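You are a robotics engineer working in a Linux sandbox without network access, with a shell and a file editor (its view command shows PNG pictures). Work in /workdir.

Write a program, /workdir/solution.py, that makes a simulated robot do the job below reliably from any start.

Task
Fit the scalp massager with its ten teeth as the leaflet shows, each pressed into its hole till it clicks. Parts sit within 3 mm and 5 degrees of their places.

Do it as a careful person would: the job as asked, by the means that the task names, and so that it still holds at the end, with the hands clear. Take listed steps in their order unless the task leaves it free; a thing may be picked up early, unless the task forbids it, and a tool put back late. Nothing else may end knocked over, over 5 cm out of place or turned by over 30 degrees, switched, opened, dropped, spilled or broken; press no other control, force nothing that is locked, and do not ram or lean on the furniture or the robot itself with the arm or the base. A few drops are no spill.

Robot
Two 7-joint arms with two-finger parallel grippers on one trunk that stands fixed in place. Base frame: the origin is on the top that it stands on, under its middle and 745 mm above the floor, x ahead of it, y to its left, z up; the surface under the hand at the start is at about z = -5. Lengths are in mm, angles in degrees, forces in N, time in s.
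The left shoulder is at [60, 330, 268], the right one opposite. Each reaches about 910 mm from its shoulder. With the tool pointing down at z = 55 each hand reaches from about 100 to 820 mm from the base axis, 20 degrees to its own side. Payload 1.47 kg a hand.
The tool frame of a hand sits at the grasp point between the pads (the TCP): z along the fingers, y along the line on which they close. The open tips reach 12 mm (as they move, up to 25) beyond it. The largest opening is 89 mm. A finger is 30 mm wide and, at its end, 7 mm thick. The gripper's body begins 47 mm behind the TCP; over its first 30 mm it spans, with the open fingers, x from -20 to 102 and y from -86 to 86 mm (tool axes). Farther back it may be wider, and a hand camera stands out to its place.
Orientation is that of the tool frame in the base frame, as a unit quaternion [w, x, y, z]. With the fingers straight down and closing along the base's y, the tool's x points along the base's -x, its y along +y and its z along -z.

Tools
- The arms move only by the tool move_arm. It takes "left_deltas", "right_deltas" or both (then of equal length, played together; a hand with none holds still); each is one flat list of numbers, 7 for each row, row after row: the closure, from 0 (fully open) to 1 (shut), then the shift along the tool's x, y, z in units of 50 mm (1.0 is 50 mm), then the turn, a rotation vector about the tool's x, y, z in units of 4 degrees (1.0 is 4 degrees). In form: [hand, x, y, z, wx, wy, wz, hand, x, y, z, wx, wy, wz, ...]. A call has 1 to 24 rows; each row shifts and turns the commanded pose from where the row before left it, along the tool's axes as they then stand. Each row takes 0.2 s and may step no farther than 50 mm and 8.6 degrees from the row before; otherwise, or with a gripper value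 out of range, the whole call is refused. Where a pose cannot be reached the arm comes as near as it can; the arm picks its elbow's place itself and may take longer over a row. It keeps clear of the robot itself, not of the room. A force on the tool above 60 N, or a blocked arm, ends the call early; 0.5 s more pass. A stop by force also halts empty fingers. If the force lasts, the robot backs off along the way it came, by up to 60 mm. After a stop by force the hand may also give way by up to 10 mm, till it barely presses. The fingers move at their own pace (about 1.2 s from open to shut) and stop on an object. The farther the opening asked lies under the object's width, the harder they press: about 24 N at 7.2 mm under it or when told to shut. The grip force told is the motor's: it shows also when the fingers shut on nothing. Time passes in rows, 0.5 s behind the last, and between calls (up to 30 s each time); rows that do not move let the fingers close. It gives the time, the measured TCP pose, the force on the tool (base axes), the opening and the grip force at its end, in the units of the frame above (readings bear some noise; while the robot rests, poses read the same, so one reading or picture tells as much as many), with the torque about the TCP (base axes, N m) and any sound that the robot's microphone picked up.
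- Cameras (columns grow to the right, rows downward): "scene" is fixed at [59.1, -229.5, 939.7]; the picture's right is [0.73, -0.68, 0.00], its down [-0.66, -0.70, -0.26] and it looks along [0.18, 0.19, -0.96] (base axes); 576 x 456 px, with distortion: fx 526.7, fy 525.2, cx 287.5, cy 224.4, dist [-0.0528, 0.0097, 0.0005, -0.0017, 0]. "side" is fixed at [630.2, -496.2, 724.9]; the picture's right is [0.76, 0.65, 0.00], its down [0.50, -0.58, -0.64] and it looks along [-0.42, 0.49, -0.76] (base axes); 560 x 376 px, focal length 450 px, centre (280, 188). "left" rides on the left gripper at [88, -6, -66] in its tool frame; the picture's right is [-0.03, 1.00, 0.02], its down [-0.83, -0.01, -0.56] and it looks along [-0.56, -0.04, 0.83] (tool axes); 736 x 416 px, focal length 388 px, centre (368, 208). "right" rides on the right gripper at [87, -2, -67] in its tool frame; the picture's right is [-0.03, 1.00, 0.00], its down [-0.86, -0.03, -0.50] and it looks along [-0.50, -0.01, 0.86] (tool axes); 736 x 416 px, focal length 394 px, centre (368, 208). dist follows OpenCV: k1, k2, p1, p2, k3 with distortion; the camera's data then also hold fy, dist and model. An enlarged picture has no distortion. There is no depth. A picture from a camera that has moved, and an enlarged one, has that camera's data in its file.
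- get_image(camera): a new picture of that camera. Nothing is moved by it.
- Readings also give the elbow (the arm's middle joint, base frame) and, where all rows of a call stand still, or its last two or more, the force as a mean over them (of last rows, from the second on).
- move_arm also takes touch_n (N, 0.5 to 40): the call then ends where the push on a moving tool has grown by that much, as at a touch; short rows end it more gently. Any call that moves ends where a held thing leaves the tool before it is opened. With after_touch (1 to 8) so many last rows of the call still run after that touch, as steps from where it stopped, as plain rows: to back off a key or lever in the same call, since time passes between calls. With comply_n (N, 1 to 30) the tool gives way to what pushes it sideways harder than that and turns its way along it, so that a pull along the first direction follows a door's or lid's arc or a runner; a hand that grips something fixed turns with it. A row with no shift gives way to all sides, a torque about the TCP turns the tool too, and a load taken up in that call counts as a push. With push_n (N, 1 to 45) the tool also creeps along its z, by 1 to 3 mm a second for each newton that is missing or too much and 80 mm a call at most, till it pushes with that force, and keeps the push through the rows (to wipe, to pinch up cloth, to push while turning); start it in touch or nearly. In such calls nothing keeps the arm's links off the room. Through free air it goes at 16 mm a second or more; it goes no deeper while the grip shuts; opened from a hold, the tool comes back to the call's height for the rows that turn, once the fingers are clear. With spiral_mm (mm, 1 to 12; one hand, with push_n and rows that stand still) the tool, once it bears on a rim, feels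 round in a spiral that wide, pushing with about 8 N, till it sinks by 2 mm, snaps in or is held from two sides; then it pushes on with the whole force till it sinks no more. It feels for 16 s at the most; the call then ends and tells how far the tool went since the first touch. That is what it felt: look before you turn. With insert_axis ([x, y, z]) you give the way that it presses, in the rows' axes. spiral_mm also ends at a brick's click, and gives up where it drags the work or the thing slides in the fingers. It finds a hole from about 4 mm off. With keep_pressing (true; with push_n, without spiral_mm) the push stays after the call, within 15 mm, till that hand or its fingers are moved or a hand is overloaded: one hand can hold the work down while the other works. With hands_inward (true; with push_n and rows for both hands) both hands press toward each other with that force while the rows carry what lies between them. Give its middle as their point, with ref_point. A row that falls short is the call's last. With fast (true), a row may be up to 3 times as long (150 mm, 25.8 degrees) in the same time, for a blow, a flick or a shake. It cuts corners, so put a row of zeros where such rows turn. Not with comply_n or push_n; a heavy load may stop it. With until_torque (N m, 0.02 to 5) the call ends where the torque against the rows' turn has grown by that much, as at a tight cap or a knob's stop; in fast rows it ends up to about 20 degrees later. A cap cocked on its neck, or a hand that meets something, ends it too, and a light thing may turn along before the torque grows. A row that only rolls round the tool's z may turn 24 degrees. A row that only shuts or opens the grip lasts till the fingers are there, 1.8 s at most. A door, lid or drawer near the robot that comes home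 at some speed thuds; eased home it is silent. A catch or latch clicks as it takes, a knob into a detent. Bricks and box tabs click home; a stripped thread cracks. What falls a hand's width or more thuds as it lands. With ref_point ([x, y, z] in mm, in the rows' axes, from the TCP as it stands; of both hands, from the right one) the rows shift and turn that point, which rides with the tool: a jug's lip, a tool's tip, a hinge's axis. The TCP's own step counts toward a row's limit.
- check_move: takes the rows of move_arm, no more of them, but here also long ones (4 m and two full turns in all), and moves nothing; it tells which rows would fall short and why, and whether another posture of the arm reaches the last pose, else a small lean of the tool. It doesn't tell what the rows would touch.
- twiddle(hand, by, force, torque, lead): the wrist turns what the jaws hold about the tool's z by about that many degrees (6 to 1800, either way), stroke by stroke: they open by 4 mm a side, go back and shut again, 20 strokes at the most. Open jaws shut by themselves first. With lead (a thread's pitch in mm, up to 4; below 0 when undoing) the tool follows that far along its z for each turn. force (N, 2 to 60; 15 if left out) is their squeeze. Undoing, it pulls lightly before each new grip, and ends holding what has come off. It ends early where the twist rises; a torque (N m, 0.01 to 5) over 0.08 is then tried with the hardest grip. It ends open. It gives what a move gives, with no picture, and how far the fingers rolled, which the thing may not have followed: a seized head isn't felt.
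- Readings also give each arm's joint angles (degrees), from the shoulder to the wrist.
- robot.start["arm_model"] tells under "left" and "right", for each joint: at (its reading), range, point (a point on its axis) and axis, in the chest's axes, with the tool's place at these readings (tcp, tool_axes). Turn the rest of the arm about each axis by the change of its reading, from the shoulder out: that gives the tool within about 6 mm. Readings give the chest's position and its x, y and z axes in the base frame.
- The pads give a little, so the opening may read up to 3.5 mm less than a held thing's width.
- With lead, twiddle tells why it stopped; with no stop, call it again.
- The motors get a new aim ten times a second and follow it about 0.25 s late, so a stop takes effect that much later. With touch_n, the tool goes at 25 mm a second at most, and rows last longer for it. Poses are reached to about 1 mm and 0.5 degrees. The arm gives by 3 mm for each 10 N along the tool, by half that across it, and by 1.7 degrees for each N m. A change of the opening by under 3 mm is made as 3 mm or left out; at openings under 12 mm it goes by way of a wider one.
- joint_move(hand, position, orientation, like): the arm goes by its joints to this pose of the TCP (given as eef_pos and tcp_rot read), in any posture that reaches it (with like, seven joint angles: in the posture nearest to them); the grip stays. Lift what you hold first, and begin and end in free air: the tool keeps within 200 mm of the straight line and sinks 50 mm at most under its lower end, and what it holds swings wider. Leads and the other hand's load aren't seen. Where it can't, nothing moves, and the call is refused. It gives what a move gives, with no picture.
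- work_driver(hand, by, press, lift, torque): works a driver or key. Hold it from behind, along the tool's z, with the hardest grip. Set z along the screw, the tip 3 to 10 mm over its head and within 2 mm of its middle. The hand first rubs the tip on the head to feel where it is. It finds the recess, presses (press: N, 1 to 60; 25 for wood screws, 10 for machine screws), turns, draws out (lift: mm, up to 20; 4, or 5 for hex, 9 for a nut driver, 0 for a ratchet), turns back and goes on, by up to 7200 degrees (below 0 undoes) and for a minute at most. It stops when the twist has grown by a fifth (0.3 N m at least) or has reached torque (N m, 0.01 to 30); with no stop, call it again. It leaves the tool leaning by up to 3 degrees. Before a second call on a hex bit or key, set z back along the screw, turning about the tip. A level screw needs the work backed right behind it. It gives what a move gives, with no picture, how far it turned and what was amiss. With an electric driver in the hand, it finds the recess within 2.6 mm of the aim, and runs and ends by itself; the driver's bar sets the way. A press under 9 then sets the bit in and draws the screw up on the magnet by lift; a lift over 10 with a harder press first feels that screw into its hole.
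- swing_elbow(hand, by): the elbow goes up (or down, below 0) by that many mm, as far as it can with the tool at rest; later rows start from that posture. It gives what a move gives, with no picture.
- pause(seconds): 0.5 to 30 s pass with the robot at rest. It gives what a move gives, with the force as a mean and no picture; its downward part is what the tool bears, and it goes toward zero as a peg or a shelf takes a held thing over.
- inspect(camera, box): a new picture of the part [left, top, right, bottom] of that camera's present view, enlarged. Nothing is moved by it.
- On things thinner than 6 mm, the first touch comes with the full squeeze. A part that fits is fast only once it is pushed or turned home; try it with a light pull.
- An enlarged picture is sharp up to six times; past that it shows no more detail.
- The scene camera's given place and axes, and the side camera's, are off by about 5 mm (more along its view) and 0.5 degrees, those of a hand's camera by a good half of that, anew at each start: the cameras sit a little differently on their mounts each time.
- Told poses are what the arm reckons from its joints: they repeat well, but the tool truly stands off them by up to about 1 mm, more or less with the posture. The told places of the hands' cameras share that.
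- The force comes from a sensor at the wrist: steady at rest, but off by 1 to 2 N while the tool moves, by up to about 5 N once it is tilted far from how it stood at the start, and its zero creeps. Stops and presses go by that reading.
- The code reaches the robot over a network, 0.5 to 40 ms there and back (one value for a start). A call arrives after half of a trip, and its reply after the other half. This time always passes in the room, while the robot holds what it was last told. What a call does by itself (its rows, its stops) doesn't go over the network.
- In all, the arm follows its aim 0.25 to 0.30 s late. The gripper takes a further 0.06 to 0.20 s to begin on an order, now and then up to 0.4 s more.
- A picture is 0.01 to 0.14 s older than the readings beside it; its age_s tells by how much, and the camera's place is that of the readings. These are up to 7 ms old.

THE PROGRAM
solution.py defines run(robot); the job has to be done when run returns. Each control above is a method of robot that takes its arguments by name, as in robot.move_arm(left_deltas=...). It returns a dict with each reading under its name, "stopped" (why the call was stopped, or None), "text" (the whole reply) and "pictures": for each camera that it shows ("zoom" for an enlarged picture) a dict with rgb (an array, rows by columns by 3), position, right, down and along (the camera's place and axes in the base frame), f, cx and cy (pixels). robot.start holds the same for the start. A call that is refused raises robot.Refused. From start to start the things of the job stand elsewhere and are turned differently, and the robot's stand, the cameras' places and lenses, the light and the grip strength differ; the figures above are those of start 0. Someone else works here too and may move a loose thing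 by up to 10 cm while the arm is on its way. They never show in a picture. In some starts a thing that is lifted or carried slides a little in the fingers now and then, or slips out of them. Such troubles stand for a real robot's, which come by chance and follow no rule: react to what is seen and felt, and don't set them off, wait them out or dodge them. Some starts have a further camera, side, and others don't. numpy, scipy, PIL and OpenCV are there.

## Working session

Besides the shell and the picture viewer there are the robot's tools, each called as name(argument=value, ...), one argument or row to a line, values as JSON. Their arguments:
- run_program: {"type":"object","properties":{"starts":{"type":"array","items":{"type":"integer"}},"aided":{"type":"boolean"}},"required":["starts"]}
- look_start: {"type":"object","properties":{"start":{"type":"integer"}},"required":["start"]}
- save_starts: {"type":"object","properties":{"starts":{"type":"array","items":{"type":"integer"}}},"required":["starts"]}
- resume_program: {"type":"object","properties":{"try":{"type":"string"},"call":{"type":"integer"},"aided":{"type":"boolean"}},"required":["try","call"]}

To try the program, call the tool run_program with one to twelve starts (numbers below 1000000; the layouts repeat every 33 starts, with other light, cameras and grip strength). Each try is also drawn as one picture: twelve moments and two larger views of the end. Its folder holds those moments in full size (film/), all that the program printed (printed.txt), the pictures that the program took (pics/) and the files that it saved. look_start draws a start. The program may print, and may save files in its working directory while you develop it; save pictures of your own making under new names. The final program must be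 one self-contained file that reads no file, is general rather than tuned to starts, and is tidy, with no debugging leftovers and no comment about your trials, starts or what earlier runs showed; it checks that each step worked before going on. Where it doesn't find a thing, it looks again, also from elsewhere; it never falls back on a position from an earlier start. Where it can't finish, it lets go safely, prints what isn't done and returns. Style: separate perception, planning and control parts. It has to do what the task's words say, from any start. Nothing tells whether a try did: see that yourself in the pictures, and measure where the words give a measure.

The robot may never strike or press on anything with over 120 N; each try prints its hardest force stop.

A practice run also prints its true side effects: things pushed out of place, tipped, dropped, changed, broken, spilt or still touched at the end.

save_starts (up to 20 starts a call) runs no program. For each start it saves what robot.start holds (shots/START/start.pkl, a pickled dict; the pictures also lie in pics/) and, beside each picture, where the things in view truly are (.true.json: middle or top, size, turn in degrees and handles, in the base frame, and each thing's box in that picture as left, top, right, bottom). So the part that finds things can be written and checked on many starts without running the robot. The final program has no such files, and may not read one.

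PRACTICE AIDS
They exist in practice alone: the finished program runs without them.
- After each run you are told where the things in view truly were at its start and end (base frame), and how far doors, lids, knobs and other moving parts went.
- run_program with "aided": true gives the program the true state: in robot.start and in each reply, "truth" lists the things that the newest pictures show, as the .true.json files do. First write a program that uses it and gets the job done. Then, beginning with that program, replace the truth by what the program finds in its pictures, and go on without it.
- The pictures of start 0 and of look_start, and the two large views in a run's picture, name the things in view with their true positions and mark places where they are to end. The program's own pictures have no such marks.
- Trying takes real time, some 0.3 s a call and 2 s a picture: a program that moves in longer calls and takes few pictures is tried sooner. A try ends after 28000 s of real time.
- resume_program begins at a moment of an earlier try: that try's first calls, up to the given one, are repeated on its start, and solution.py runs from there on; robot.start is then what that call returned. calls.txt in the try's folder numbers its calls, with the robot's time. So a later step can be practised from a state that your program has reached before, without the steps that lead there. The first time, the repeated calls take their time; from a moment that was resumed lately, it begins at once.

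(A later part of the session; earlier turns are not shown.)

run_program(
  starts=[400,401,402,403,404,405,406,407,408,409,410,411],
)

```text
start 400: the program ran to its end; ended at 967 s after 583 calls; force stops 0; side effects: none; picture: runs/043_start400/film.png
truly, at the start (base frame, mm): long wooden tooth middle [232.0, 310.0, 29.0], turned 83.0 degrees; medium wooden tooth middle [261.0, -87.0, 25.0], turned 15.0 degrees; short wooden tooth middle [211.0, 378.0, -3.0], turned -12.0 degrees; medium wooden tooth middle [270.0, -42.0, 25.0], turned 85.0 degrees; long wooden tooth middle [206.0, 348.0, 29.0], turned 84.0 degrees; long wooden tooth middle [253.0, 351.0, 29.0], turned -95.0 degrees; medium wooden tooth middle [181.0, -74.0, 25.0], turned -7.0 degrees; short wooden tooth middle [278.0, 348.0, -3.0], turned 84.0 degrees; long wooden tooth middle [226.0, -58.0, 29.0], turned 9.0 degrees; leaflet middle [492.0, 99.0, 118.0], turned -75.0 degrees; small steel beaker middle [95.0, 737.0, 19.0], turned -57.0 degrees; orange rice basket middle [0.0, 718.0, 12.0], turned -141.0 degrees; teal soaking cup middle [101.0, 884.0, 16.0], turned -97.0 degrees; muslin middle [218.0, 619.0, 13.0], its own corners [[299.0, 569.0, -7.0], [269.0, 680.0, -6.0], [165.0, 669.0, -7.0], [190.0, 493.0, -7.0]], 21% lying open; yellow coarse sieve middle [-113.0, 800.0, 4.0], turned -120.0 degrees; tooth rack middle [232.0, -77.0, 2.0], turned -70.0 degrees
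truly, at the end (base frame, mm): long wooden tooth middle [197.0, 217.0, 30.0], turned 20.0 degrees; medium wooden tooth middle [224.0, 153.0, 26.0], turned -73.0 degrees; short wooden tooth middle [198.0, 180.0, 22.0], turned -163.0 degrees; medium wooden tooth middle [223.0, 190.0, 26.0], turned 137.0 degrees; long wooden tooth middle [200.0, 142.0, 30.0], turned -9.0 degrees; long wooden tooth middle [225.0, 134.0, 30.0], turned 168.0 degrees; medium wooden tooth middle [198.0, 198.0, 26.0], turned -132.0 degrees; short wooden tooth middle [223.0, 171.0, 22.0], turned 107.0 degrees; medium wooden tooth middle [199.0, 161.0, 26.0], turned 78.0 degrees; long wooden tooth middle [222.0, 209.0, 30.0], turned 16.0 degrees; wooden massager back middle [213.0, 130.0, 4.0], turned -87.0 degrees; green rubber mat middle [210.0, 128.0, -6.0], turned -86.0 degrees; yellow coarse sieve middle [-113.0, 800.0, 4.0], turned -120.0 degrees; tooth rack middle [208.0, 327.0, 2.0], turned -87.0 degrees; orange rice basket middle [0.0, 718.0, 12.0], turned -141.0 degrees; tooth rack middle [232.0, -77.0, 2.0], turned -70.0 degrees
At hole 3 of the far row: the fingers did not get the loose tooth.
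At hole 3 of the far row: the fingers did not get the loose tooth.
At hole 3 of the far row: the fingers did not get the loose tooth.
All ten teeth have clicked home.

start 401: the program ran to its end; ended at 643 s after 439 calls; force stops 0; side effects: none; picture: runs/043_start401/film.png
truly, at the start (base frame, mm): long wooden tooth middle [272.0, 92.0, 36.0], turned 26.0 degrees; medium wooden tooth middle [319.0, 94.0, 32.0], turned 92.0 degrees; short wooden tooth middle [195.0, 147.0, 3.0], turned -79.0 degrees; medium wooden tooth middle [246.0, 131.0, 32.0], turned -105.0 degrees; long wooden tooth middle [224.0, 90.0, 36.0], turned 5.0 degrees; long wooden tooth middle [317.0, -338.0, 36.0], turned 50.0 degrees; medium wooden tooth middle [276.0, -363.0, 32.0], turned -74.0 degrees; short wooden tooth middle [297.0, 169.0, 3.0], turned -161.0 degrees; medium wooden tooth middle [276.0, -316.0, 32.0], turned -20.0 degrees; long wooden tooth middle [294.0, 133.0, 36.0], turned 172.0 degrees; leaflet middle [501.0, -187.0, 138.0], turned -89.0 degrees; tooth rack middle [271.0, 112.0, 8.0], turned 92.0 degrees; tooth rack middle [307.0, -321.0, 8.0], turned 121.0 degrees; wooden massager back middle [276.0, -80.0, 10.0], turned -85.0 degrees; green rubber mat middle [276.0, -81.0, 0.0], turned -85.0 degrees; muslin middle [276.0, 411.0, 20.0], its own corners [[358.0, 361.0, -1.0], [326.0, 472.0, 0.0], [222.0, 459.0, -1.0], [250.0, 284.0, -1.0]], 21% lying open
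truly, at the end (base frame, mm): long wooden tooth middle [283.0, -1.0, 37.0], turned -132.0 degrees; medium wooden tooth middle [285.0, -20.0, 33.0], turned 37.0 degrees; short wooden tooth middle [261.0, -32.0, 29.0], turned 169.0 degrees; medium wooden tooth middle [288.0, -58.0, 33.0], turned -160.0 degrees; long wooden tooth middle [258.0, 6.0, 37.0], turned 160.0 degrees; long wooden tooth middle [264.0, -69.0, 37.0], turned 24.0 degrees; medium wooden tooth middle [259.0, -13.0, 33.0], turned 21.0 degrees; short wooden tooth middle [286.0, -39.0, 29.0], turned -84.0 degrees; medium wooden tooth middle [262.0, -50.0, 33.0], turned 75.0 degrees; long wooden tooth middle [289.0, -77.0, 37.0], turned 133.0 degrees; wooden massager back middle [277.0, -81.0, 10.0], turned -85.0 degrees; green rubber mat middle [277.0, -81.0, 0.0], turned -85.0 degrees; tooth rack middle [271.0, 112.0, 8.0], turned 92.0 degrees; leaflet middle [501.0, -187.0, 138.0], turned -89.0 degrees; muslin middle [276.0, 411.0, 20.0], its own corners [[358.0, 361.0, -1.0], [326.0, 472.0, 0.0], [222.0, 459.0, -1.0], [250.0, 284.0, -1.0]], 21% lying open; tooth rack middle [307.0, -321.0, 8.0], turned 121.0 degrees
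All ten teeth have clicked home.

start 402: the program ran to its end; ended at 599 s after 466 calls; force stops 0; side effects: none; picture: runs/043_start402/film.png
truly, at the start (base frame, mm): long wooden tooth middle [230.0, 88.0, 33.0], turned -49.0 degrees; medium wooden tooth middle [309.0, -290.0, 29.0], turned 31.0 degrees; short wooden tooth middle [185.0, 61.0, -1.0], turned -62.0 degrees; medium wooden tooth middle [275.0, 107.0, 29.0], turned -73.0 degrees; long wooden tooth middle [192.0, 117.0, 33.0], turned -137.0 degrees; long wooden tooth middle [356.0, -278.0, 33.0], turned 162.0 degrees; medium wooden tooth middle [343.0, -323.0, 29.0], turned -131.0 degrees; short wooden tooth middle [339.0, 87.0, -1.0], turned -23.0 degrees; medium wooden tooth middle [282.0, 155.0, 29.0], turned 143.0 degrees; long wooden tooth middle [237.0, 136.0, 33.0], turned -129.0 degrees; leaflet middle [539.0, -110.0, 125.0], turned -78.0 degrees; tooth rack middle [245.0, 117.0, 4.0], turned -67.0 degrees; wooden massager back middle [267.0, -95.0, 6.0], turned -82.0 degrees; green rubber mat middle [268.0, -96.0, -4.0], turned -82.0 degrees; tooth rack middle [314.0, -310.0, 4.0], turned -76.0 degrees; muslin middle [239.0, 395.0, 16.0], its own corners [[324.0, 351.0, -5.0], [285.0, 459.0, -4.0], [182.0, 441.0, -5.0], [220.0, 267.0, -5.0]], 21% lying open
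truly, at the end (base frame, mm): long wooden tooth middle [281.0, -89.0, 34.0], turned -72.0 degrees; medium wooden tooth middle [253.0, -63.0, 29.0], turned -67.0 degrees; short wooden tooth middle [250.0, -44.0, 25.0], turned -171.0 degrees; medium wooden tooth middle [274.0, -31.0, 29.0], turned 9.0 degrees; long wooden tooth middle [255.0, -82.0, 34.0], turned -160.0 degrees; long wooden tooth middle [272.0, -12.0, 34.0], turned -116.0 degrees; medium wooden tooth middle [248.0, -25.0, 29.0], turned -78.0 degrees; short wooden tooth middle [277.0, -50.0, 25.0], turned 172.0 degrees; medium wooden tooth middle [279.0, -70.0, 29.0], turned 76.0 degrees; long wooden tooth middle [246.0, -5.0, 34.0], turned -3.0 degrees; wooden massager back middle [269.0, -94.0, 6.0], turned -83.0 degrees; green rubber mat middle [268.0, -96.0, -4.0], turned -82.0 degrees; tooth rack middle [245.0, 117.0, 4.0], turned -67.0 degrees; leaflet middle [539.0, -110.0, 125.0], turned -78.0 degrees; tooth rack middle [314.0, -310.0, 4.0], turned -76.0 degrees; orange rice basket middle [34.0, 496.0, 13.0], turned -120.0 degrees
All ten teeth have clicked home.

start 403: the program ran to its end; ended at 653 s after 421 calls; force stops 0; side effects: none; picture: runs/043_start403/film.png
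truly, at the start (base frame, mm): long wooden tooth middle [211.0, 372.0, 31.0], turned -35.0 degrees; medium wooden tooth middle [264.0, 302.0, 27.0], turned 156.0 degrees; short wooden tooth middle [228.0, -80.0, 23.0], turned -156.0 degrees; medium wooden tooth middle [248.0, -126.0, 27.0], turned 176.0 degrees; long wooden tooth middle [257.0, 352.0, 31.0], turned 168.0 degrees; long wooden tooth middle [178.0, -73.0, 31.0], turned -158.0 degrees; medium wooden tooth middle [304.0, 331.0, 27.0], turned 11.0 degrees; short wooden tooth middle [325.0, 286.0, -3.0], turned 52.0 degrees; medium wooden tooth middle [279.0, -88.0, 27.0], turned -75.0 degrees; long wooden tooth middle [197.0, -119.0, 31.0], turned 60.0 degrees; leaflet middle [506.0, 93.0, 119.0], turned -91.0 degrees; muslin middle [312.0, 607.0, 13.0], its own corners [[384.0, 544.0, -8.0], [373.0, 658.0, -7.0], [269.0, 665.0, -8.0], [263.0, 487.0, -8.0]], 21% lying open; tooth rack middle [249.0, 332.0, 2.0], turned -114.0 degrees; wooden massager back middle [235.0, 112.0, 4.0], turned -101.0 degrees; green rubber mat middle [235.0, 111.0, -6.0], turned -101.0 degrees; tooth rack middle [225.0, -101.0, 2.0], turned -98.0 degrees
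truly, at the end (base frame, mm): long wooden tooth middle [224.0, 124.0, 32.0], turned -151.0 degrees; medium wooden tooth middle [227.0, 144.0, 28.0], turned 69.0 degrees; short wooden tooth middle [231.0, 164.0, 24.0], turned -135.0 degrees; medium wooden tooth middle [252.0, 129.0, 28.0], turned 45.0 degrees; long wooden tooth middle [238.0, 204.0, 32.0], turned 67.0 degrees; long wooden tooth middle [263.0, 189.0, 32.0], turned 41.0 degrees; medium wooden tooth middle [235.0, 184.0, 28.0], turned -89.0 degrees; short wooden tooth middle [255.0, 149.0, 24.0], turned -12.0 degrees; medium wooden tooth middle [259.0, 169.0, 28.0], turned -55.0 degrees; long wooden tooth middle [248.0, 109.0, 32.0], turned -86.0 degrees; wooden massager back middle [234.0, 108.0, 4.0], turned -101.0 degrees; green rubber mat middle [235.0, 111.0, -6.0], turned -101.0 degrees; tooth rack middle [247.0, 333.0, 2.0], turned -114.0 degrees; tooth rack middle [225.0, -101.0, 2.0], turned -98.0 degrees; leaflet middle [506.0, 93.0, 119.0], turned -91.0 degrees
All ten teeth have clicked home.

start 404: the program ran to its end; ended at 686 s after 451 calls; force stops 0; side effects: none; picture: runs/043_start404/film.png
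truly, at the start (base frame, mm): long wooden tooth middle [285.0, 260.0, 31.0], turned 56.0 degrees; medium wooden tooth middle [372.0, 252.0, 27.0], turned 146.0 degrees; short wooden tooth middle [97.0, -101.0, 23.0], turned 48.0 degrees; medium wooden tooth middle [97.0, -51.0, 27.0], turned 89.0 degrees; long wooden tooth middle [327.0, 231.0, 31.0], turned -104.0 degrees; long wooden tooth middle [330.0, 280.0, 31.0], turned -145.0 degrees; medium wooden tooth middle [141.0, -127.0, 27.0], turned 114.0 degrees; short wooden tooth middle [433.0, 260.0, -3.0], turned -34.0 degrees; medium wooden tooth middle [368.0, 202.0, 27.0], turned -75.0 degrees; long wooden tooth middle [53.0, -75.0, 31.0], turned 52.0 degrees; leaflet middle [477.0, 61.0, 121.0], turned -125.0 degrees; muslin middle [543.0, 461.0, 13.0], its own corners [[571.0, 369.0, -8.0], [621.0, 473.0, -7.0], [536.0, 533.0, -8.0], [439.0, 384.0, -8.0]], 21% lying open; small steel beaker middle [515.0, 611.0, 18.0], turned -106.0 degrees; tooth rack middle [339.0, 249.0, 2.0], turned 55.0 degrees; orange rice basket middle [524.0, 690.0, 11.0], turned -138.0 degrees; wooden massager back middle [216.0, 95.0, 4.0], turned -127.0 degrees
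truly, at the end (base frame, mm): long wooden tooth middle [269.0, 176.0, 32.0], turned 110.0 degrees; medium wooden tooth middle [245.0, 104.0, 28.0], turned 18.0 degrees; short wooden tooth middle [243.0, 144.0, 24.0], turned -21.0 degrees; medium wooden tooth middle [231.0, 129.0, 28.0], turned -25.0 degrees; long wooden tooth middle [283.0, 151.0, 32.0], turned -23.0 degrees; long wooden tooth middle [232.0, 89.0, 32.0], turned 100.0 degrees; medium wooden tooth middle [256.0, 160.0, 28.0], turned 97.0 degrees; short wooden tooth middle [257.0, 120.0, 24.0], turned 156.0 degrees; medium wooden tooth middle [270.0, 136.0, 28.0], turned 52.0 degrees; long wooden tooth middle [218.0, 113.0, 32.0], turned -61.0 degrees; wooden massager back middle [220.0, 94.0, 4.0], turned -129.0 degrees; green rubber mat middle [215.0, 94.0, -6.0], turned -127.0 degrees; tooth rack middle [339.0, 249.0, 2.0], turned 55.0 degrees; leaflet middle [477.0, 61.0, 121.0], turned -125.0 degrees; tooth rack middle [108.0, -82.0, 2.0], turned 59.0 degrees; muslin middle [543.0, 461.0, 13.0], its own corners [[571.0, 369.0, -8.0], [621.0, 473.0, -7.0], [536.0, 533.0, -8.0], [439.0, 384.0, -8.0]], 21% lying open
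All ten teeth have clicked home.

start 405: the program ran to its end; ended at 620 s after 442 calls; force stops 0; side effects: none; picture: runs/043_start405/film.png
truly, at the start (base frame, mm): long wooden tooth middle [294.0, -279.0, 29.0], turned -60.0 degrees; medium wooden tooth middle [342.0, -273.0, 25.0], turned 100.0 degrees; short wooden tooth middle [282.0, 46.0, -4.0], turned -92.0 degrees; medium wooden tooth middle [322.0, -316.0, 25.0], turned 167.0 degrees; long wooden tooth middle [390.0, -268.0, 29.0], turned -54.0 degrees; long wooden tooth middle [370.0, -311.0, 29.0], turned 57.0 degrees; medium wooden tooth middle [306.0, 124.0, 25.0], turned -77.0 degrees; short wooden tooth middle [281.0, 158.0, -4.0], turned 81.0 degrees; medium wooden tooth middle [257.0, 122.0, 25.0], turned -79.0 degrees; long wooden tooth middle [283.0, 82.0, 29.0], turned 48.0 degrees; tooth rack middle [344.0, -294.0, 0.0], turned -84.0 degrees; leaflet middle [531.0, -89.0, 126.0], turned -90.0 degrees; tooth rack middle [258.0, 102.0, 0.0], turned -88.0 degrees; green rubber mat middle [291.0, -91.0, -7.0], turned -79.0 degrees; wooden massager back middle [291.0, -90.0, 3.0], turned -79.0 degrees
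truly, at the end (base frame, mm): long wooden tooth middle [276.0, -80.0, 30.0], turned 161.0 degrees; medium wooden tooth middle [265.0, -24.0, 26.0], turned -130.0 degrees; short wooden tooth middle [269.0, -43.0, 22.0], turned -50.0 degrees; medium wooden tooth middle [272.0, -62.0, 26.0], turned 101.0 degrees; long wooden tooth middle [302.0, -85.0, 30.0], turned 137.0 degrees; long wooden tooth middle [262.0, -5.0, 30.0], turned -174.0 degrees; medium wooden tooth middle [292.0, -29.0, 26.0], turned -6.0 degrees; short wooden tooth middle [295.0, -48.0, 22.0], turned -51.0 degrees; medium wooden tooth middle [299.0, -66.0, 26.0], turned -99.0 degrees; long wooden tooth middle [289.0, -10.0, 30.0], turned -108.0 degrees; wooden massager back middle [290.0, -91.0, 3.0], turned -80.0 degrees; green rubber mat middle [291.0, -91.0, -7.0], turned -79.0 degrees; tooth rack middle [258.0, 102.0, 0.0], turned -88.0 degrees; leaflet middle [531.0, -89.0, 126.0], turned -90.0 degrees; tooth rack middle [344.0, -294.0, 0.0], turned -84.0 degrees
At hole 3 of the far row: the fingers did not get the loose tooth.
All ten teeth have clicked home.

start 406: the program ran to its end; ended at 814 s after 522 calls; force stops 0; side effects: none; picture: runs/043_start406/film.png
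truly, at the start (base frame, mm): long wooden tooth middle [54.0, -172.0, 33.0], turned 8.0 degrees; medium wooden tooth middle [193.0, 196.0, 28.0], turned -17.0 degrees; short wooden tooth middle [-1.0, 205.0, -1.0], turned 172.0 degrees; medium wooden tooth middle [151.0, -197.0, 28.0], turned -93.0 degrees; long wooden tooth middle [165.0, 236.0, 33.0], turned -40.0 degrees; long wooden tooth middle [116.0, -231.0, 33.0], turned -100.0 degrees; medium wooden tooth middle [215.0, 239.0, 28.0], turned -24.0 degrees; short wooden tooth middle [90.0, 209.0, -1.0], turned 109.0 degrees; medium wooden tooth middle [68.0, -219.0, 28.0], turned 80.0 degrees; long wooden tooth middle [103.0, -185.0, 33.0], turned 56.0 degrees; leaflet middle [384.0, 9.0, 117.0], turned -82.0 degrees; muslin middle [243.0, 475.0, 15.0], its own corners [[310.0, 407.0, -6.0], [306.0, 522.0, -5.0], [203.0, 536.0, -6.0], [186.0, 358.0, -6.0]], 21% lying open; wooden massager back middle [141.0, 4.0, 6.0], turned -90.0 degrees; green rubber mat middle [141.0, 3.0, -5.0], turned -90.0 degrees; tooth rack middle [166.0, 215.0, 3.0], turned -86.0 degrees; small steel beaker middle [182.0, 680.0, 19.0], turned -144.0 degrees
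truly, at the end (base frame, mm): long wooden tooth middle [130.0, 96.0, 33.0], turned -98.0 degrees; medium wooden tooth middle [156.0, 66.0, 29.0], turned 118.0 degrees; short wooden tooth middle [156.0, 47.0, 25.0], turned -28.0 degrees; medium wooden tooth middle [130.0, 77.0, 29.0], turned -64.0 degrees; long wooden tooth middle [156.0, 86.0, 33.0], turned 96.0 degrees; long wooden tooth middle [129.0, 17.0, 33.0], turned -70.0 degrees; medium wooden tooth middle [155.0, 27.0, 29.0], turned -115.0 degrees; short wooden tooth middle [130.0, 57.0, 25.0], turned 120.0 degrees; medium wooden tooth middle [129.0, 37.0, 29.0], turned -69.0 degrees; long wooden tooth middle [155.0, 7.0, 33.0], turned -79.0 degrees; wooden massager back middle [142.0, 4.0, 6.0], turned -91.0 degrees; green rubber mat middle [141.0, 3.0, -5.0], turned -90.0 degrees; yellow coarse sieve middle [-35.0, 717.0, 6.0], turned -57.0 degrees; leaflet middle [384.0, 9.0, 117.0], turned -82.0 degrees; tooth rack middle [167.0, 216.0, 3.0], turned -86.0 degrees; tooth rack middle [97.0, -205.0, 3.0], turned -105.0 degrees
At hole 3 of the near row: the fingers did not get the loose tooth.
All ten teeth have clicked home.

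start 407: the program ran to its end; ended at 596 s after 416 calls; force stops 0; side effects: none; picture: runs/043_start407/film.png
truly, at the start (base frame, mm): long wooden tooth middle [309.0, -366.0, 32.0], turned -180.0 degrees; medium wooden tooth middle [250.0, 104.0, 27.0], turned -156.0 degrees; short wooden tooth middle [178.0, 36.0, -3.0], turned -140.0 degrees; medium wooden tooth middle [286.0, -322.0, 27.0], turned 60.0 degrees; long wooden tooth middle [349.0, 87.0, 32.0], turned -26.0 degrees; long wooden tooth middle [317.0, 50.0, 32.0], turned -118.0 degrees; medium wooden tooth middle [337.0, -325.0, 27.0], turned -5.0 degrees; short wooden tooth middle [216.0, 122.0, -3.0], turned -110.0 degrees; medium wooden tooth middle [299.0, 95.0, 27.0], turned -124.0 degrees; long wooden tooth middle [268.0, 58.0, 32.0], turned 168.0 degrees; tooth rack middle [296.0, 75.0, 2.0], turned -99.0 degrees; leaflet middle [527.0, -123.0, 132.0], turned -104.0 degrees; tooth rack middle [285.0, -343.0, 2.0], turned -93.0 degrees; wooden massager back middle [308.0, -123.0, 5.0], turned -95.0 degrees; green rubber mat middle [308.0, -124.0, -6.0], turned -95.0 degrees; muslin middle [314.0, 362.0, 13.0], its own corners [[392.0, 307.0, -7.0], [368.0, 420.0, -6.0], [264.0, 415.0, -7.0], [278.0, 238.0, -7.0]], 21% lying open
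truly, at the end (base frame, mm): long wooden tooth middle [297.0, -107.0, 33.0], turned 40.0 degrees; medium wooden tooth middle [324.0, -99.0, 29.0], turned 165.0 degrees; short wooden tooth middle [326.0, -79.0, 24.0], turned 101.0 degrees; medium wooden tooth middle [299.0, -87.0, 29.0], turned 144.0 degrees; long wooden tooth middle [329.0, -39.0, 33.0], turned 42.0 degrees; long wooden tooth middle [322.0, -119.0, 33.0], turned -51.0 degrees; medium wooden tooth middle [302.0, -47.0, 29.0], turned 15.0 degrees; short wooden tooth middle [301.0, -67.0, 24.0], turned 175.0 degrees; medium wooden tooth middle [328.0, -59.0, 29.0], turned 69.0 degrees; long wooden tooth middle [304.0, -27.0, 33.0], turned -123.0 degrees; wooden massager back middle [309.0, -121.0, 5.0], turned -95.0 degrees; green rubber mat middle [308.0, -124.0, -6.0], turned -95.0 degrees; muslin middle [314.0, 362.0, 13.0], its own corners [[392.0, 307.0, -7.0], [368.0, 420.0, -6.0], [264.0, 415.0, -7.0], [278.0, 238.0, -7.0]], 21% lying open; leaflet middle [527.0, -123.0, 132.0], turned -104.0 degrees; tooth rack middle [297.0, 75.0, 2.0], turned -100.0 degrees; tooth rack middle [285.0, -343.0, 2.0], turned -93.0 degrees
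At hole 3 of the far row: the fingers did not get the loose tooth.
All ten teeth have clicked home.

start 408: the program ran to its end; ended at 608 s after 414 calls; force stops 0; side effects: none; picture: runs/043_start408/film.png
truly, at the start (base frame, mm): long wooden tooth middle [272.0, 91.0, 34.0], turned 42.0 degrees; medium wooden tooth middle [291.0, -324.0, 30.0], turned 9.0 degrees; short wooden tooth middle [208.0, 148.0, 0.0], turned -76.0 degrees; medium wooden tooth middle [239.0, 127.0, 30.0], turned 143.0 degrees; long wooden tooth middle [288.0, 137.0, 34.0], turned -169.0 degrees; long wooden tooth middle [339.0, -313.0, 34.0], turned -122.0 degrees; medium wooden tooth middle [355.0, -267.0, 30.0], turned 149.0 degrees; short wooden tooth middle [238.0, 45.0, 0.0], turned -82.0 degrees; medium wooden tooth middle [306.0, -278.0, 30.0], turned 144.0 degrees; long wooden tooth middle [257.0, -289.0, 34.0], turned -31.0 degrees; leaflet middle [535.0, -146.0, 128.0], turned -85.0 degrees; tooth rack middle [243.0, 107.0, 5.0], turned -79.0 degrees; tooth rack middle [310.0, -298.0, 5.0], turned -77.0 degrees; wooden massager back middle [266.0, -93.0, 7.0], turned -82.0 degrees; green rubber mat middle [266.0, -94.0, -3.0], turned -82.0 degrees; muslin middle [236.0, 397.0, 16.0], its own corners [[321.0, 353.0, -4.0], [282.0, 461.0, -4.0], [179.0, 442.0, -4.0], [218.0, 269.0, -4.0]], 21% lying open
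truly, at the end (base frame, mm): long wooden tooth middle [269.0, -6.0, 35.0], turned 80.0 degrees; medium wooden tooth middle [250.0, -58.0, 31.0], turned 107.0 degrees; short wooden tooth middle [247.0, -39.0, 27.0], turned 156.0 degrees; medium wooden tooth middle [277.0, -65.0, 31.0], turned 77.0 degrees; long wooden tooth middle [280.0, -84.0, 35.0], turned 153.0 degrees; long wooden tooth middle [242.0, 0.0, 35.0], turned -25.0 degrees; medium wooden tooth middle [272.0, -26.0, 31.0], turned -158.0 degrees; short wooden tooth middle [274.0, -45.0, 27.0], turned -109.0 degrees; medium wooden tooth middle [245.0, -19.0, 31.0], turned -103.0 degrees; long wooden tooth middle [252.0, -78.0, 35.0], turned 52.0 degrees; wooden massager back middle [267.0, -90.0, 7.0], turned -82.0 degrees; green rubber mat middle [266.0, -94.0, -3.0], turned -82.0 degrees; tooth rack middle [269.0, 91.0, 5.0], turned -78.0 degrees; tooth rack middle [310.0, -298.0, 5.0], turned -77.0 degrees; leaflet middle [535.0, -146.0, 128.0], turned -85.0 degrees; muslin middle [236.0, 397.0, 16.0], its own corners [[321.0, 353.0, -4.0], [282.0, 461.0, -4.0], [179.0, 442.0, -4.0], [218.0, 269.0, -4.0]], 21% lying open
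All ten teeth have clicked home.

start 409: the program ran to its end; ended at 686 s after 437 calls; force stops 0; side effects: none; picture: runs/043_start409/film.png
truly, at the start (base frame, mm): long wooden tooth middle [249.0, -103.0, 34.0], turned 53.0 degrees; medium wooden tooth middle [163.0, -72.0, 30.0], turned -117.0 degrees; short wooden tooth middle [235.0, 296.0, 2.0], turned -8.0 degrees; medium wooden tooth middle [277.0, 373.0, 30.0], turned -35.0 degrees; long wooden tooth middle [323.0, 366.0, 34.0], turned 66.0 degrees; long wooden tooth middle [215.0, -132.0, 34.0], turned -48.0 degrees; medium wooden tooth middle [293.0, 332.0, 30.0], turned 82.0 degrees; short wooden tooth middle [347.0, 317.0, 2.0], turned 84.0 degrees; medium wooden tooth middle [206.0, -88.0, 30.0], turned -115.0 degrees; long wooden tooth middle [171.0, -116.0, 34.0], turned 120.0 degrees; leaflet middle [467.0, 185.0, 130.0], turned -99.0 degrees; muslin middle [379.0, 606.0, 19.0], its own corners [[443.0, 536.0, -2.0], [444.0, 651.0, -1.0], [341.0, 669.0, -2.0], [317.0, 492.0, -2.0]], 21% lying open; tooth rack middle [274.0, 354.0, 7.0], turned -100.0 degrees; wooden massager back middle [269.0, 123.0, 9.0], turned -98.0 degrees; green rubber mat middle [269.0, 122.0, 0.0], turned -98.0 degrees; tooth rack middle [200.0, -106.0, 7.0], turned -110.0 degrees
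truly, at the end (base frame, mm): long wooden tooth middle [293.0, 194.0, 35.0], turned 75.0 degrees; medium wooden tooth middle [291.0, 176.0, 31.0], turned -110.0 degrees; short wooden tooth middle [288.0, 158.0, 27.0], turned 156.0 degrees; medium wooden tooth middle [263.0, 152.0, 31.0], turned -133.0 degrees; long wooden tooth middle [271.0, 207.0, 35.0], turned -77.0 degrees; long wooden tooth middle [283.0, 122.0, 35.0], turned 155.0 degrees; medium wooden tooth middle [268.0, 188.0, 31.0], turned -29.0 degrees; short wooden tooth middle [266.0, 170.0, 27.0], turned -7.0 degrees; medium wooden tooth middle [286.0, 140.0, 31.0], turned 88.0 degrees; long wooden tooth middle [261.0, 134.0, 35.0], turned -36.0 degrees; wooden massager back middle [271.0, 120.0, 9.0], turned -98.0 degrees; green rubber mat middle [269.0, 122.0, 0.0], turned -98.0 degrees; leaflet middle [467.0, 185.0, 130.0], turned -99.0 degrees; tooth rack middle [274.0, 354.0, 7.0], turned -100.0 degrees; tooth rack middle [200.0, -106.0, 7.0], turned -110.0 degrees
All ten teeth have clicked home.

start 410: the program ran to its end; ended at 658 s after 447 calls; force stops 0; side effects: none; picture: runs/043_start410/film.png
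truly, at the start (base frame, mm): long wooden tooth middle [292.0, -143.0, 36.0], turned 76.0 degrees; medium wooden tooth middle [305.0, 321.0, 32.0], turned -112.0 degrees; short wooden tooth middle [380.0, 220.0, 3.0], turned -97.0 degrees; medium wooden tooth middle [398.0, 297.0, 32.0], turned -73.0 degrees; long wooden tooth middle [274.0, -100.0, 36.0], turned -54.0 degrees; long wooden tooth middle [365.0, 264.0, 36.0], turned 57.0 degrees; medium wooden tooth middle [321.0, -107.0, 32.0], turned 176.0 degrees; short wooden tooth middle [405.0, 327.0, 4.0], turned -2.0 degrees; medium wooden tooth middle [319.0, 276.0, 32.0], turned -80.0 degrees; long wooden tooth middle [352.0, 309.0, 36.0], turned -54.0 degrees; tooth rack middle [347.0, 290.0, 8.0], turned -104.0 degrees; tooth rack middle [271.0, -119.0, 8.0], turned -99.0 degrees; leaflet middle [553.0, 63.0, 124.0], turned -91.0 degrees; wooden massager back middle [329.0, 90.0, 11.0], turned -103.0 degrees; green rubber mat middle [329.0, 89.0, 1.0], turned -103.0 degrees; muslin middle [440.0, 566.0, 20.0], its own corners [[504.0, 494.0, -1.0], [506.0, 610.0, 0.0], [404.0, 629.0, -1.0], [377.0, 453.0, -1.0]], 21% lying open
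truly, at the end (base frame, mm): long wooden tooth middle [322.0, 107.0, 37.0], turned -88.0 degrees; medium wooden tooth middle [326.0, 126.0, 33.0], turned 161.0 degrees; short wooden tooth middle [353.0, 129.0, 29.0], turned -58.0 degrees; medium wooden tooth middle [357.0, 147.0, 33.0], turned -12.0 degrees; long wooden tooth middle [344.0, 92.0, 37.0], turned 125.0 degrees; long wooden tooth middle [361.0, 166.0, 37.0], turned 163.0 degrees; medium wooden tooth middle [348.0, 110.0, 33.0], turned 42.0 degrees; short wooden tooth middle [331.0, 144.0, 29.0], turned 123.0 degrees; medium wooden tooth middle [335.0, 162.0, 33.0], turned -19.0 degrees; long wooden tooth middle [339.0, 181.0, 37.0], turned -148.0 degrees; wooden massager back middle [331.0, 92.0, 11.0], turned -104.0 degrees; green rubber mat middle [329.0, 89.0, 1.0], turned -103.0 degrees; leaflet middle [553.0, 63.0, 124.0], turned -91.0 degrees; tooth rack middle [347.0, 290.0, 8.0], turned -104.0 degrees; tooth rack middle [271.0, -119.0, 8.0], turned -99.0 degrees
At hole 1 of the near row: the left arm was stopped on its way (stopped in row 5 (left hand): the held thing left the tool; the commanded pose is now the measured one).
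At hole 1 of the near row: the tooth slipped out of the fingers.
All ten teeth have clicked home.

start 411: the program ran to its end; ended at 770 s after 512 calls; force stops 0; side effects: none; picture: runs/043_start411/film.png
truly, at the start (base frame, mm): long wooden tooth middle [261.0, 402.0, 37.0], turned -136.0 degrees; medium wooden tooth middle [241.0, -40.0, 33.0], turned 148.0 degrees; short wooden tooth middle [300.0, 362.0, 4.0], turned 45.0 degrees; medium wooden tooth middle [220.0, 2.0, 33.0], turned 112.0 degrees; long wooden tooth middle [225.0, 431.0, 37.0], turned -170.0 degrees; long wooden tooth middle [289.0, -43.0, 37.0], turned 95.0 degrees; medium wooden tooth middle [270.0, 448.0, 33.0], turned 17.0 degrees; short wooden tooth middle [185.0, 454.0, 4.0], turned 160.0 degrees; medium wooden tooth middle [268.0, -1.0, 33.0], turned 56.0 degrees; long wooden tooth middle [316.0, -5.0, 37.0], turned 154.0 degrees; orange rice basket middle [44.0, 798.0, 21.0], turned -76.0 degrees; small steel beaker middle [186.0, 821.0, 26.0], turned -143.0 degrees; yellow coarse sieve middle [-40.0, 870.0, 12.0], turned -58.0 degrees; muslin middle [263.0, 701.0, 21.0], its own corners [[344.0, 650.0, 0.0], [315.0, 761.0, 1.0], [211.0, 751.0, 0.0], [234.0, 575.0, 0.0]], 21% lying open; leaflet middle [534.0, 218.0, 133.0], turned -88.0 degrees; teal soaking cup middle [206.0, 968.0, 22.0], turned -62.0 degrees
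truly, at the end (base frame, mm): long wooden tooth middle [236.0, 300.0, 39.0], turned -116.0 degrees; medium wooden tooth middle [237.0, 280.0, 35.0], turned -82.0 degrees; short wooden tooth middle [264.0, 253.0, 31.0], turned -144.0 degrees; medium wooden tooth middle [265.0, 234.0, 35.0], turned -99.0 degrees; long wooden tooth middle [241.0, 223.0, 39.0], turned 74.0 degrees; long wooden tooth middle [266.0, 215.0, 39.0], turned -36.0 degrees; medium wooden tooth middle [239.0, 242.0, 35.0], turned -66.0 degrees; short wooden tooth middle [238.0, 261.0, 31.0], turned -145.0 degrees; medium wooden tooth middle [263.0, 272.0, 35.0], turned -1.0 degrees; long wooden tooth middle [261.0, 292.0, 39.0], turned 169.0 degrees; wooden massager back middle [254.0, 211.0, 12.0], turned -86.0 degrees; green rubber mat middle [253.0, 209.0, 2.0], turned -87.0 degrees; tooth rack middle [232.0, 413.0, 9.0], turned -69.0 degrees; leaflet middle [534.0, 218.0, 133.0], turned -88.0 degrees; tooth rack middle [266.0, -22.0, 9.0], turned -94.0 degrees; yellow coarse sieve middle [-40.0, 870.0, 12.0], turned -58.0 degrees
At hole 3 of the near row: the left arm was stopped on its way (stopped in row 6 (left hand): the held thing left the tool; the commanded pose is now the measured one).
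At hole 3 of the near row: the tooth slipped out of the fingers.
At hole 4 of the near row: the tooth in the rack is not where it was.
At hole 4 of the near row: the tooth in the rack is not where it was.
All ten teeth have clicked home.
```

```bash
cd /workdir/runs; ls 043_start400; head -c 600 043_start400/printed.txt; sed -n 1,6p 043_start400/calls.txt | cut -c1-300; grep -il "leant\|struck\|thud" 043_*/calls.txt 043_*/printed.txt; grep -l "leant" 037_*/calls.txt 037_*/printed.txt; for f in $(grep -l "did not get" 0[34]*/log.txt); do echo $f; grep -B4 "did not get" $f | cut -c1-150; done | tail -70
```

```text
calls.txt
film
film.png
pics
printed.txt
solution.py
At hole 3 of the far row: the fingers did not get the loose tooth.
At hole 3 of the far row: the fingers did not get the loose tooth.
At hole 3 of the far row: the fingers did not get the loose tooth.
All ten teeth have clicked home.
1 7.5 s check_move
2 10.7 s move_arm
3 10.8 s get_image
4 13.2 s check_move
5 16.0 s move_arm
6 16.1 s check_move
#45 felt 3.5 [0.2 -0.3 0.2]
#46 felt 3.1 [0 -0.4 0.7]
#46 touch 4.1 [0 -0.4 0.7]
#48 !! At hole 3 of the far row: the fingers did not get the loose tooth.
035_start252/log.txt
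#374 felt 2.9 [0.1 -0.2 0.5]
#375 felt 2.8 [0 -0.4 1.2]
#375 touch 3.8 [0 -0.4 1.2]
#377 grip 0 9.8 [-0.1 -1.1 5.5] [0.373 1.8 8.5]
#379 !! At hole 4 of the near row: the fingers did not get the loose tooth.
035_start267/log.txt
#57 lying [[174.7 102.7 -6.1] 94.0 0.786 118]
#60 felt 10.7 [0.1 -0.1 0.6]
#61 felt 10.7 [0.5 -0.1 0.4]
#61 touch 11.7 [0.5 -0.1 0.4]
#63 !! At hole 3 of the far row: the fingers did not get the loose tooth.
--
#73 lying [[175.9 99.8 -6.0] 93.7 0.826 149]
#76 felt 12.8 [-0.1 -0.1 0.5]
#77 felt 12.8 [-0.2 -0.3 0.8]
#77 touch 13.8 [-0.2 -0.3 0.8]
#79 !! At hole 3 of the far row: the fingers did not get the loose tooth.
037_start149/log.txt
#221 felt 1.9 [0.5 -1 0]
#222 felt 1.9 [0.3 -0.9 0.4]
#222 touch 2.9 [0.3 -0.9 0.4]
#224 grip 0 9.6 [-0.2 -1 6.0] [-0.374 0.474 5.9]
#226 !! At hole 3 of the near row: the fingers did not get the loose tooth.
037_start83/log.txt
#279 lying [[167.8 337.4 -2.1] -107.7 0.902 151]
#282 felt 4.6 [0.9 -0.3 1.2]
#283 felt 4.7 [0.8 0.2 1.2]
#283 touch 5.7 [0.8 0.2 1.2]
#285 !! At hole 3 of the near row: the fingers did not get the loose tooth.
--
#294 lying [[167.8 337.3 -2.1] -107.7 0.913 151]
#297 felt 4.5 [0.9 0.5 1.5]
#298 felt 4.5 [1 0.5 1.2]
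#298 touch 5.5 [1 0.5 1.2]
#300 !! At hole 3 of the near row: the fingers did not get the loose tooth.
--
#311 lying [[168.0 337.3 -2.1] -107.8 0.945 149]
#314 felt 4.5 [0.9 0 0.9]
#315 felt 4.5 [0.9 0.2 1.5]
#315 touch 5.5 [0.9 0.2 1.5]
#317 !! At hole 3 of the near row: the fingers did not get the loose tooth.
--
#326 lying [[168.0 337.1 -2.0] -107.7 0.9 151]
#329 felt 4.5 [0.7 0.8 1.2]
#330 felt 4.5 [0.6 0.6 0.9]
#330 touch 5.5 [0.6 0.6 0.9]
#332 !! At hole 3 of the near row: the fingers did not get the loose tooth.
--
#341 lying [[167.8 337.3 -2.1] -107.8 0.935 149]
#344 felt 4.6 [0.7 0.7 1.3]
#345 felt 4.6 [0.3 0.2 1.4]
#345 touch 5.6 [0.3 0.2 1.4]
#347 !! At hole 3 of the near row: the fingers did not get the loose tooth.
040_start83/log.txt
#166 option Pick left 12.3 [161.7 351.0 22.7 74.5 -38.5 10.7] 17.0 [-12.1 0 21.8] False
#169 posture left -22.1 1.7 2.8 [0.1 -0.2 0.1] 1.2
#172 lying [[158.9 339.6 -1.9] -105.2 0.911 86]
#175 touch 4.8 [0.9 0.1 0.3]
#177 !! At hole 3 of the near row: the fingers did not get the loose tooth.
042_start341/log.txt
#38 lying [[215.8 122.0 -2.9] -110.2 0.891 175]
#41 felt 5.7 [0 1.1 0.6]
#42 felt 5.7 [-0.2 1.2 0.9]
#42 touch 6.7 [-0.2 1.2 0.9]
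#44 !! At hole 3 of the far row: the fingers did not get the loose tooth.
```

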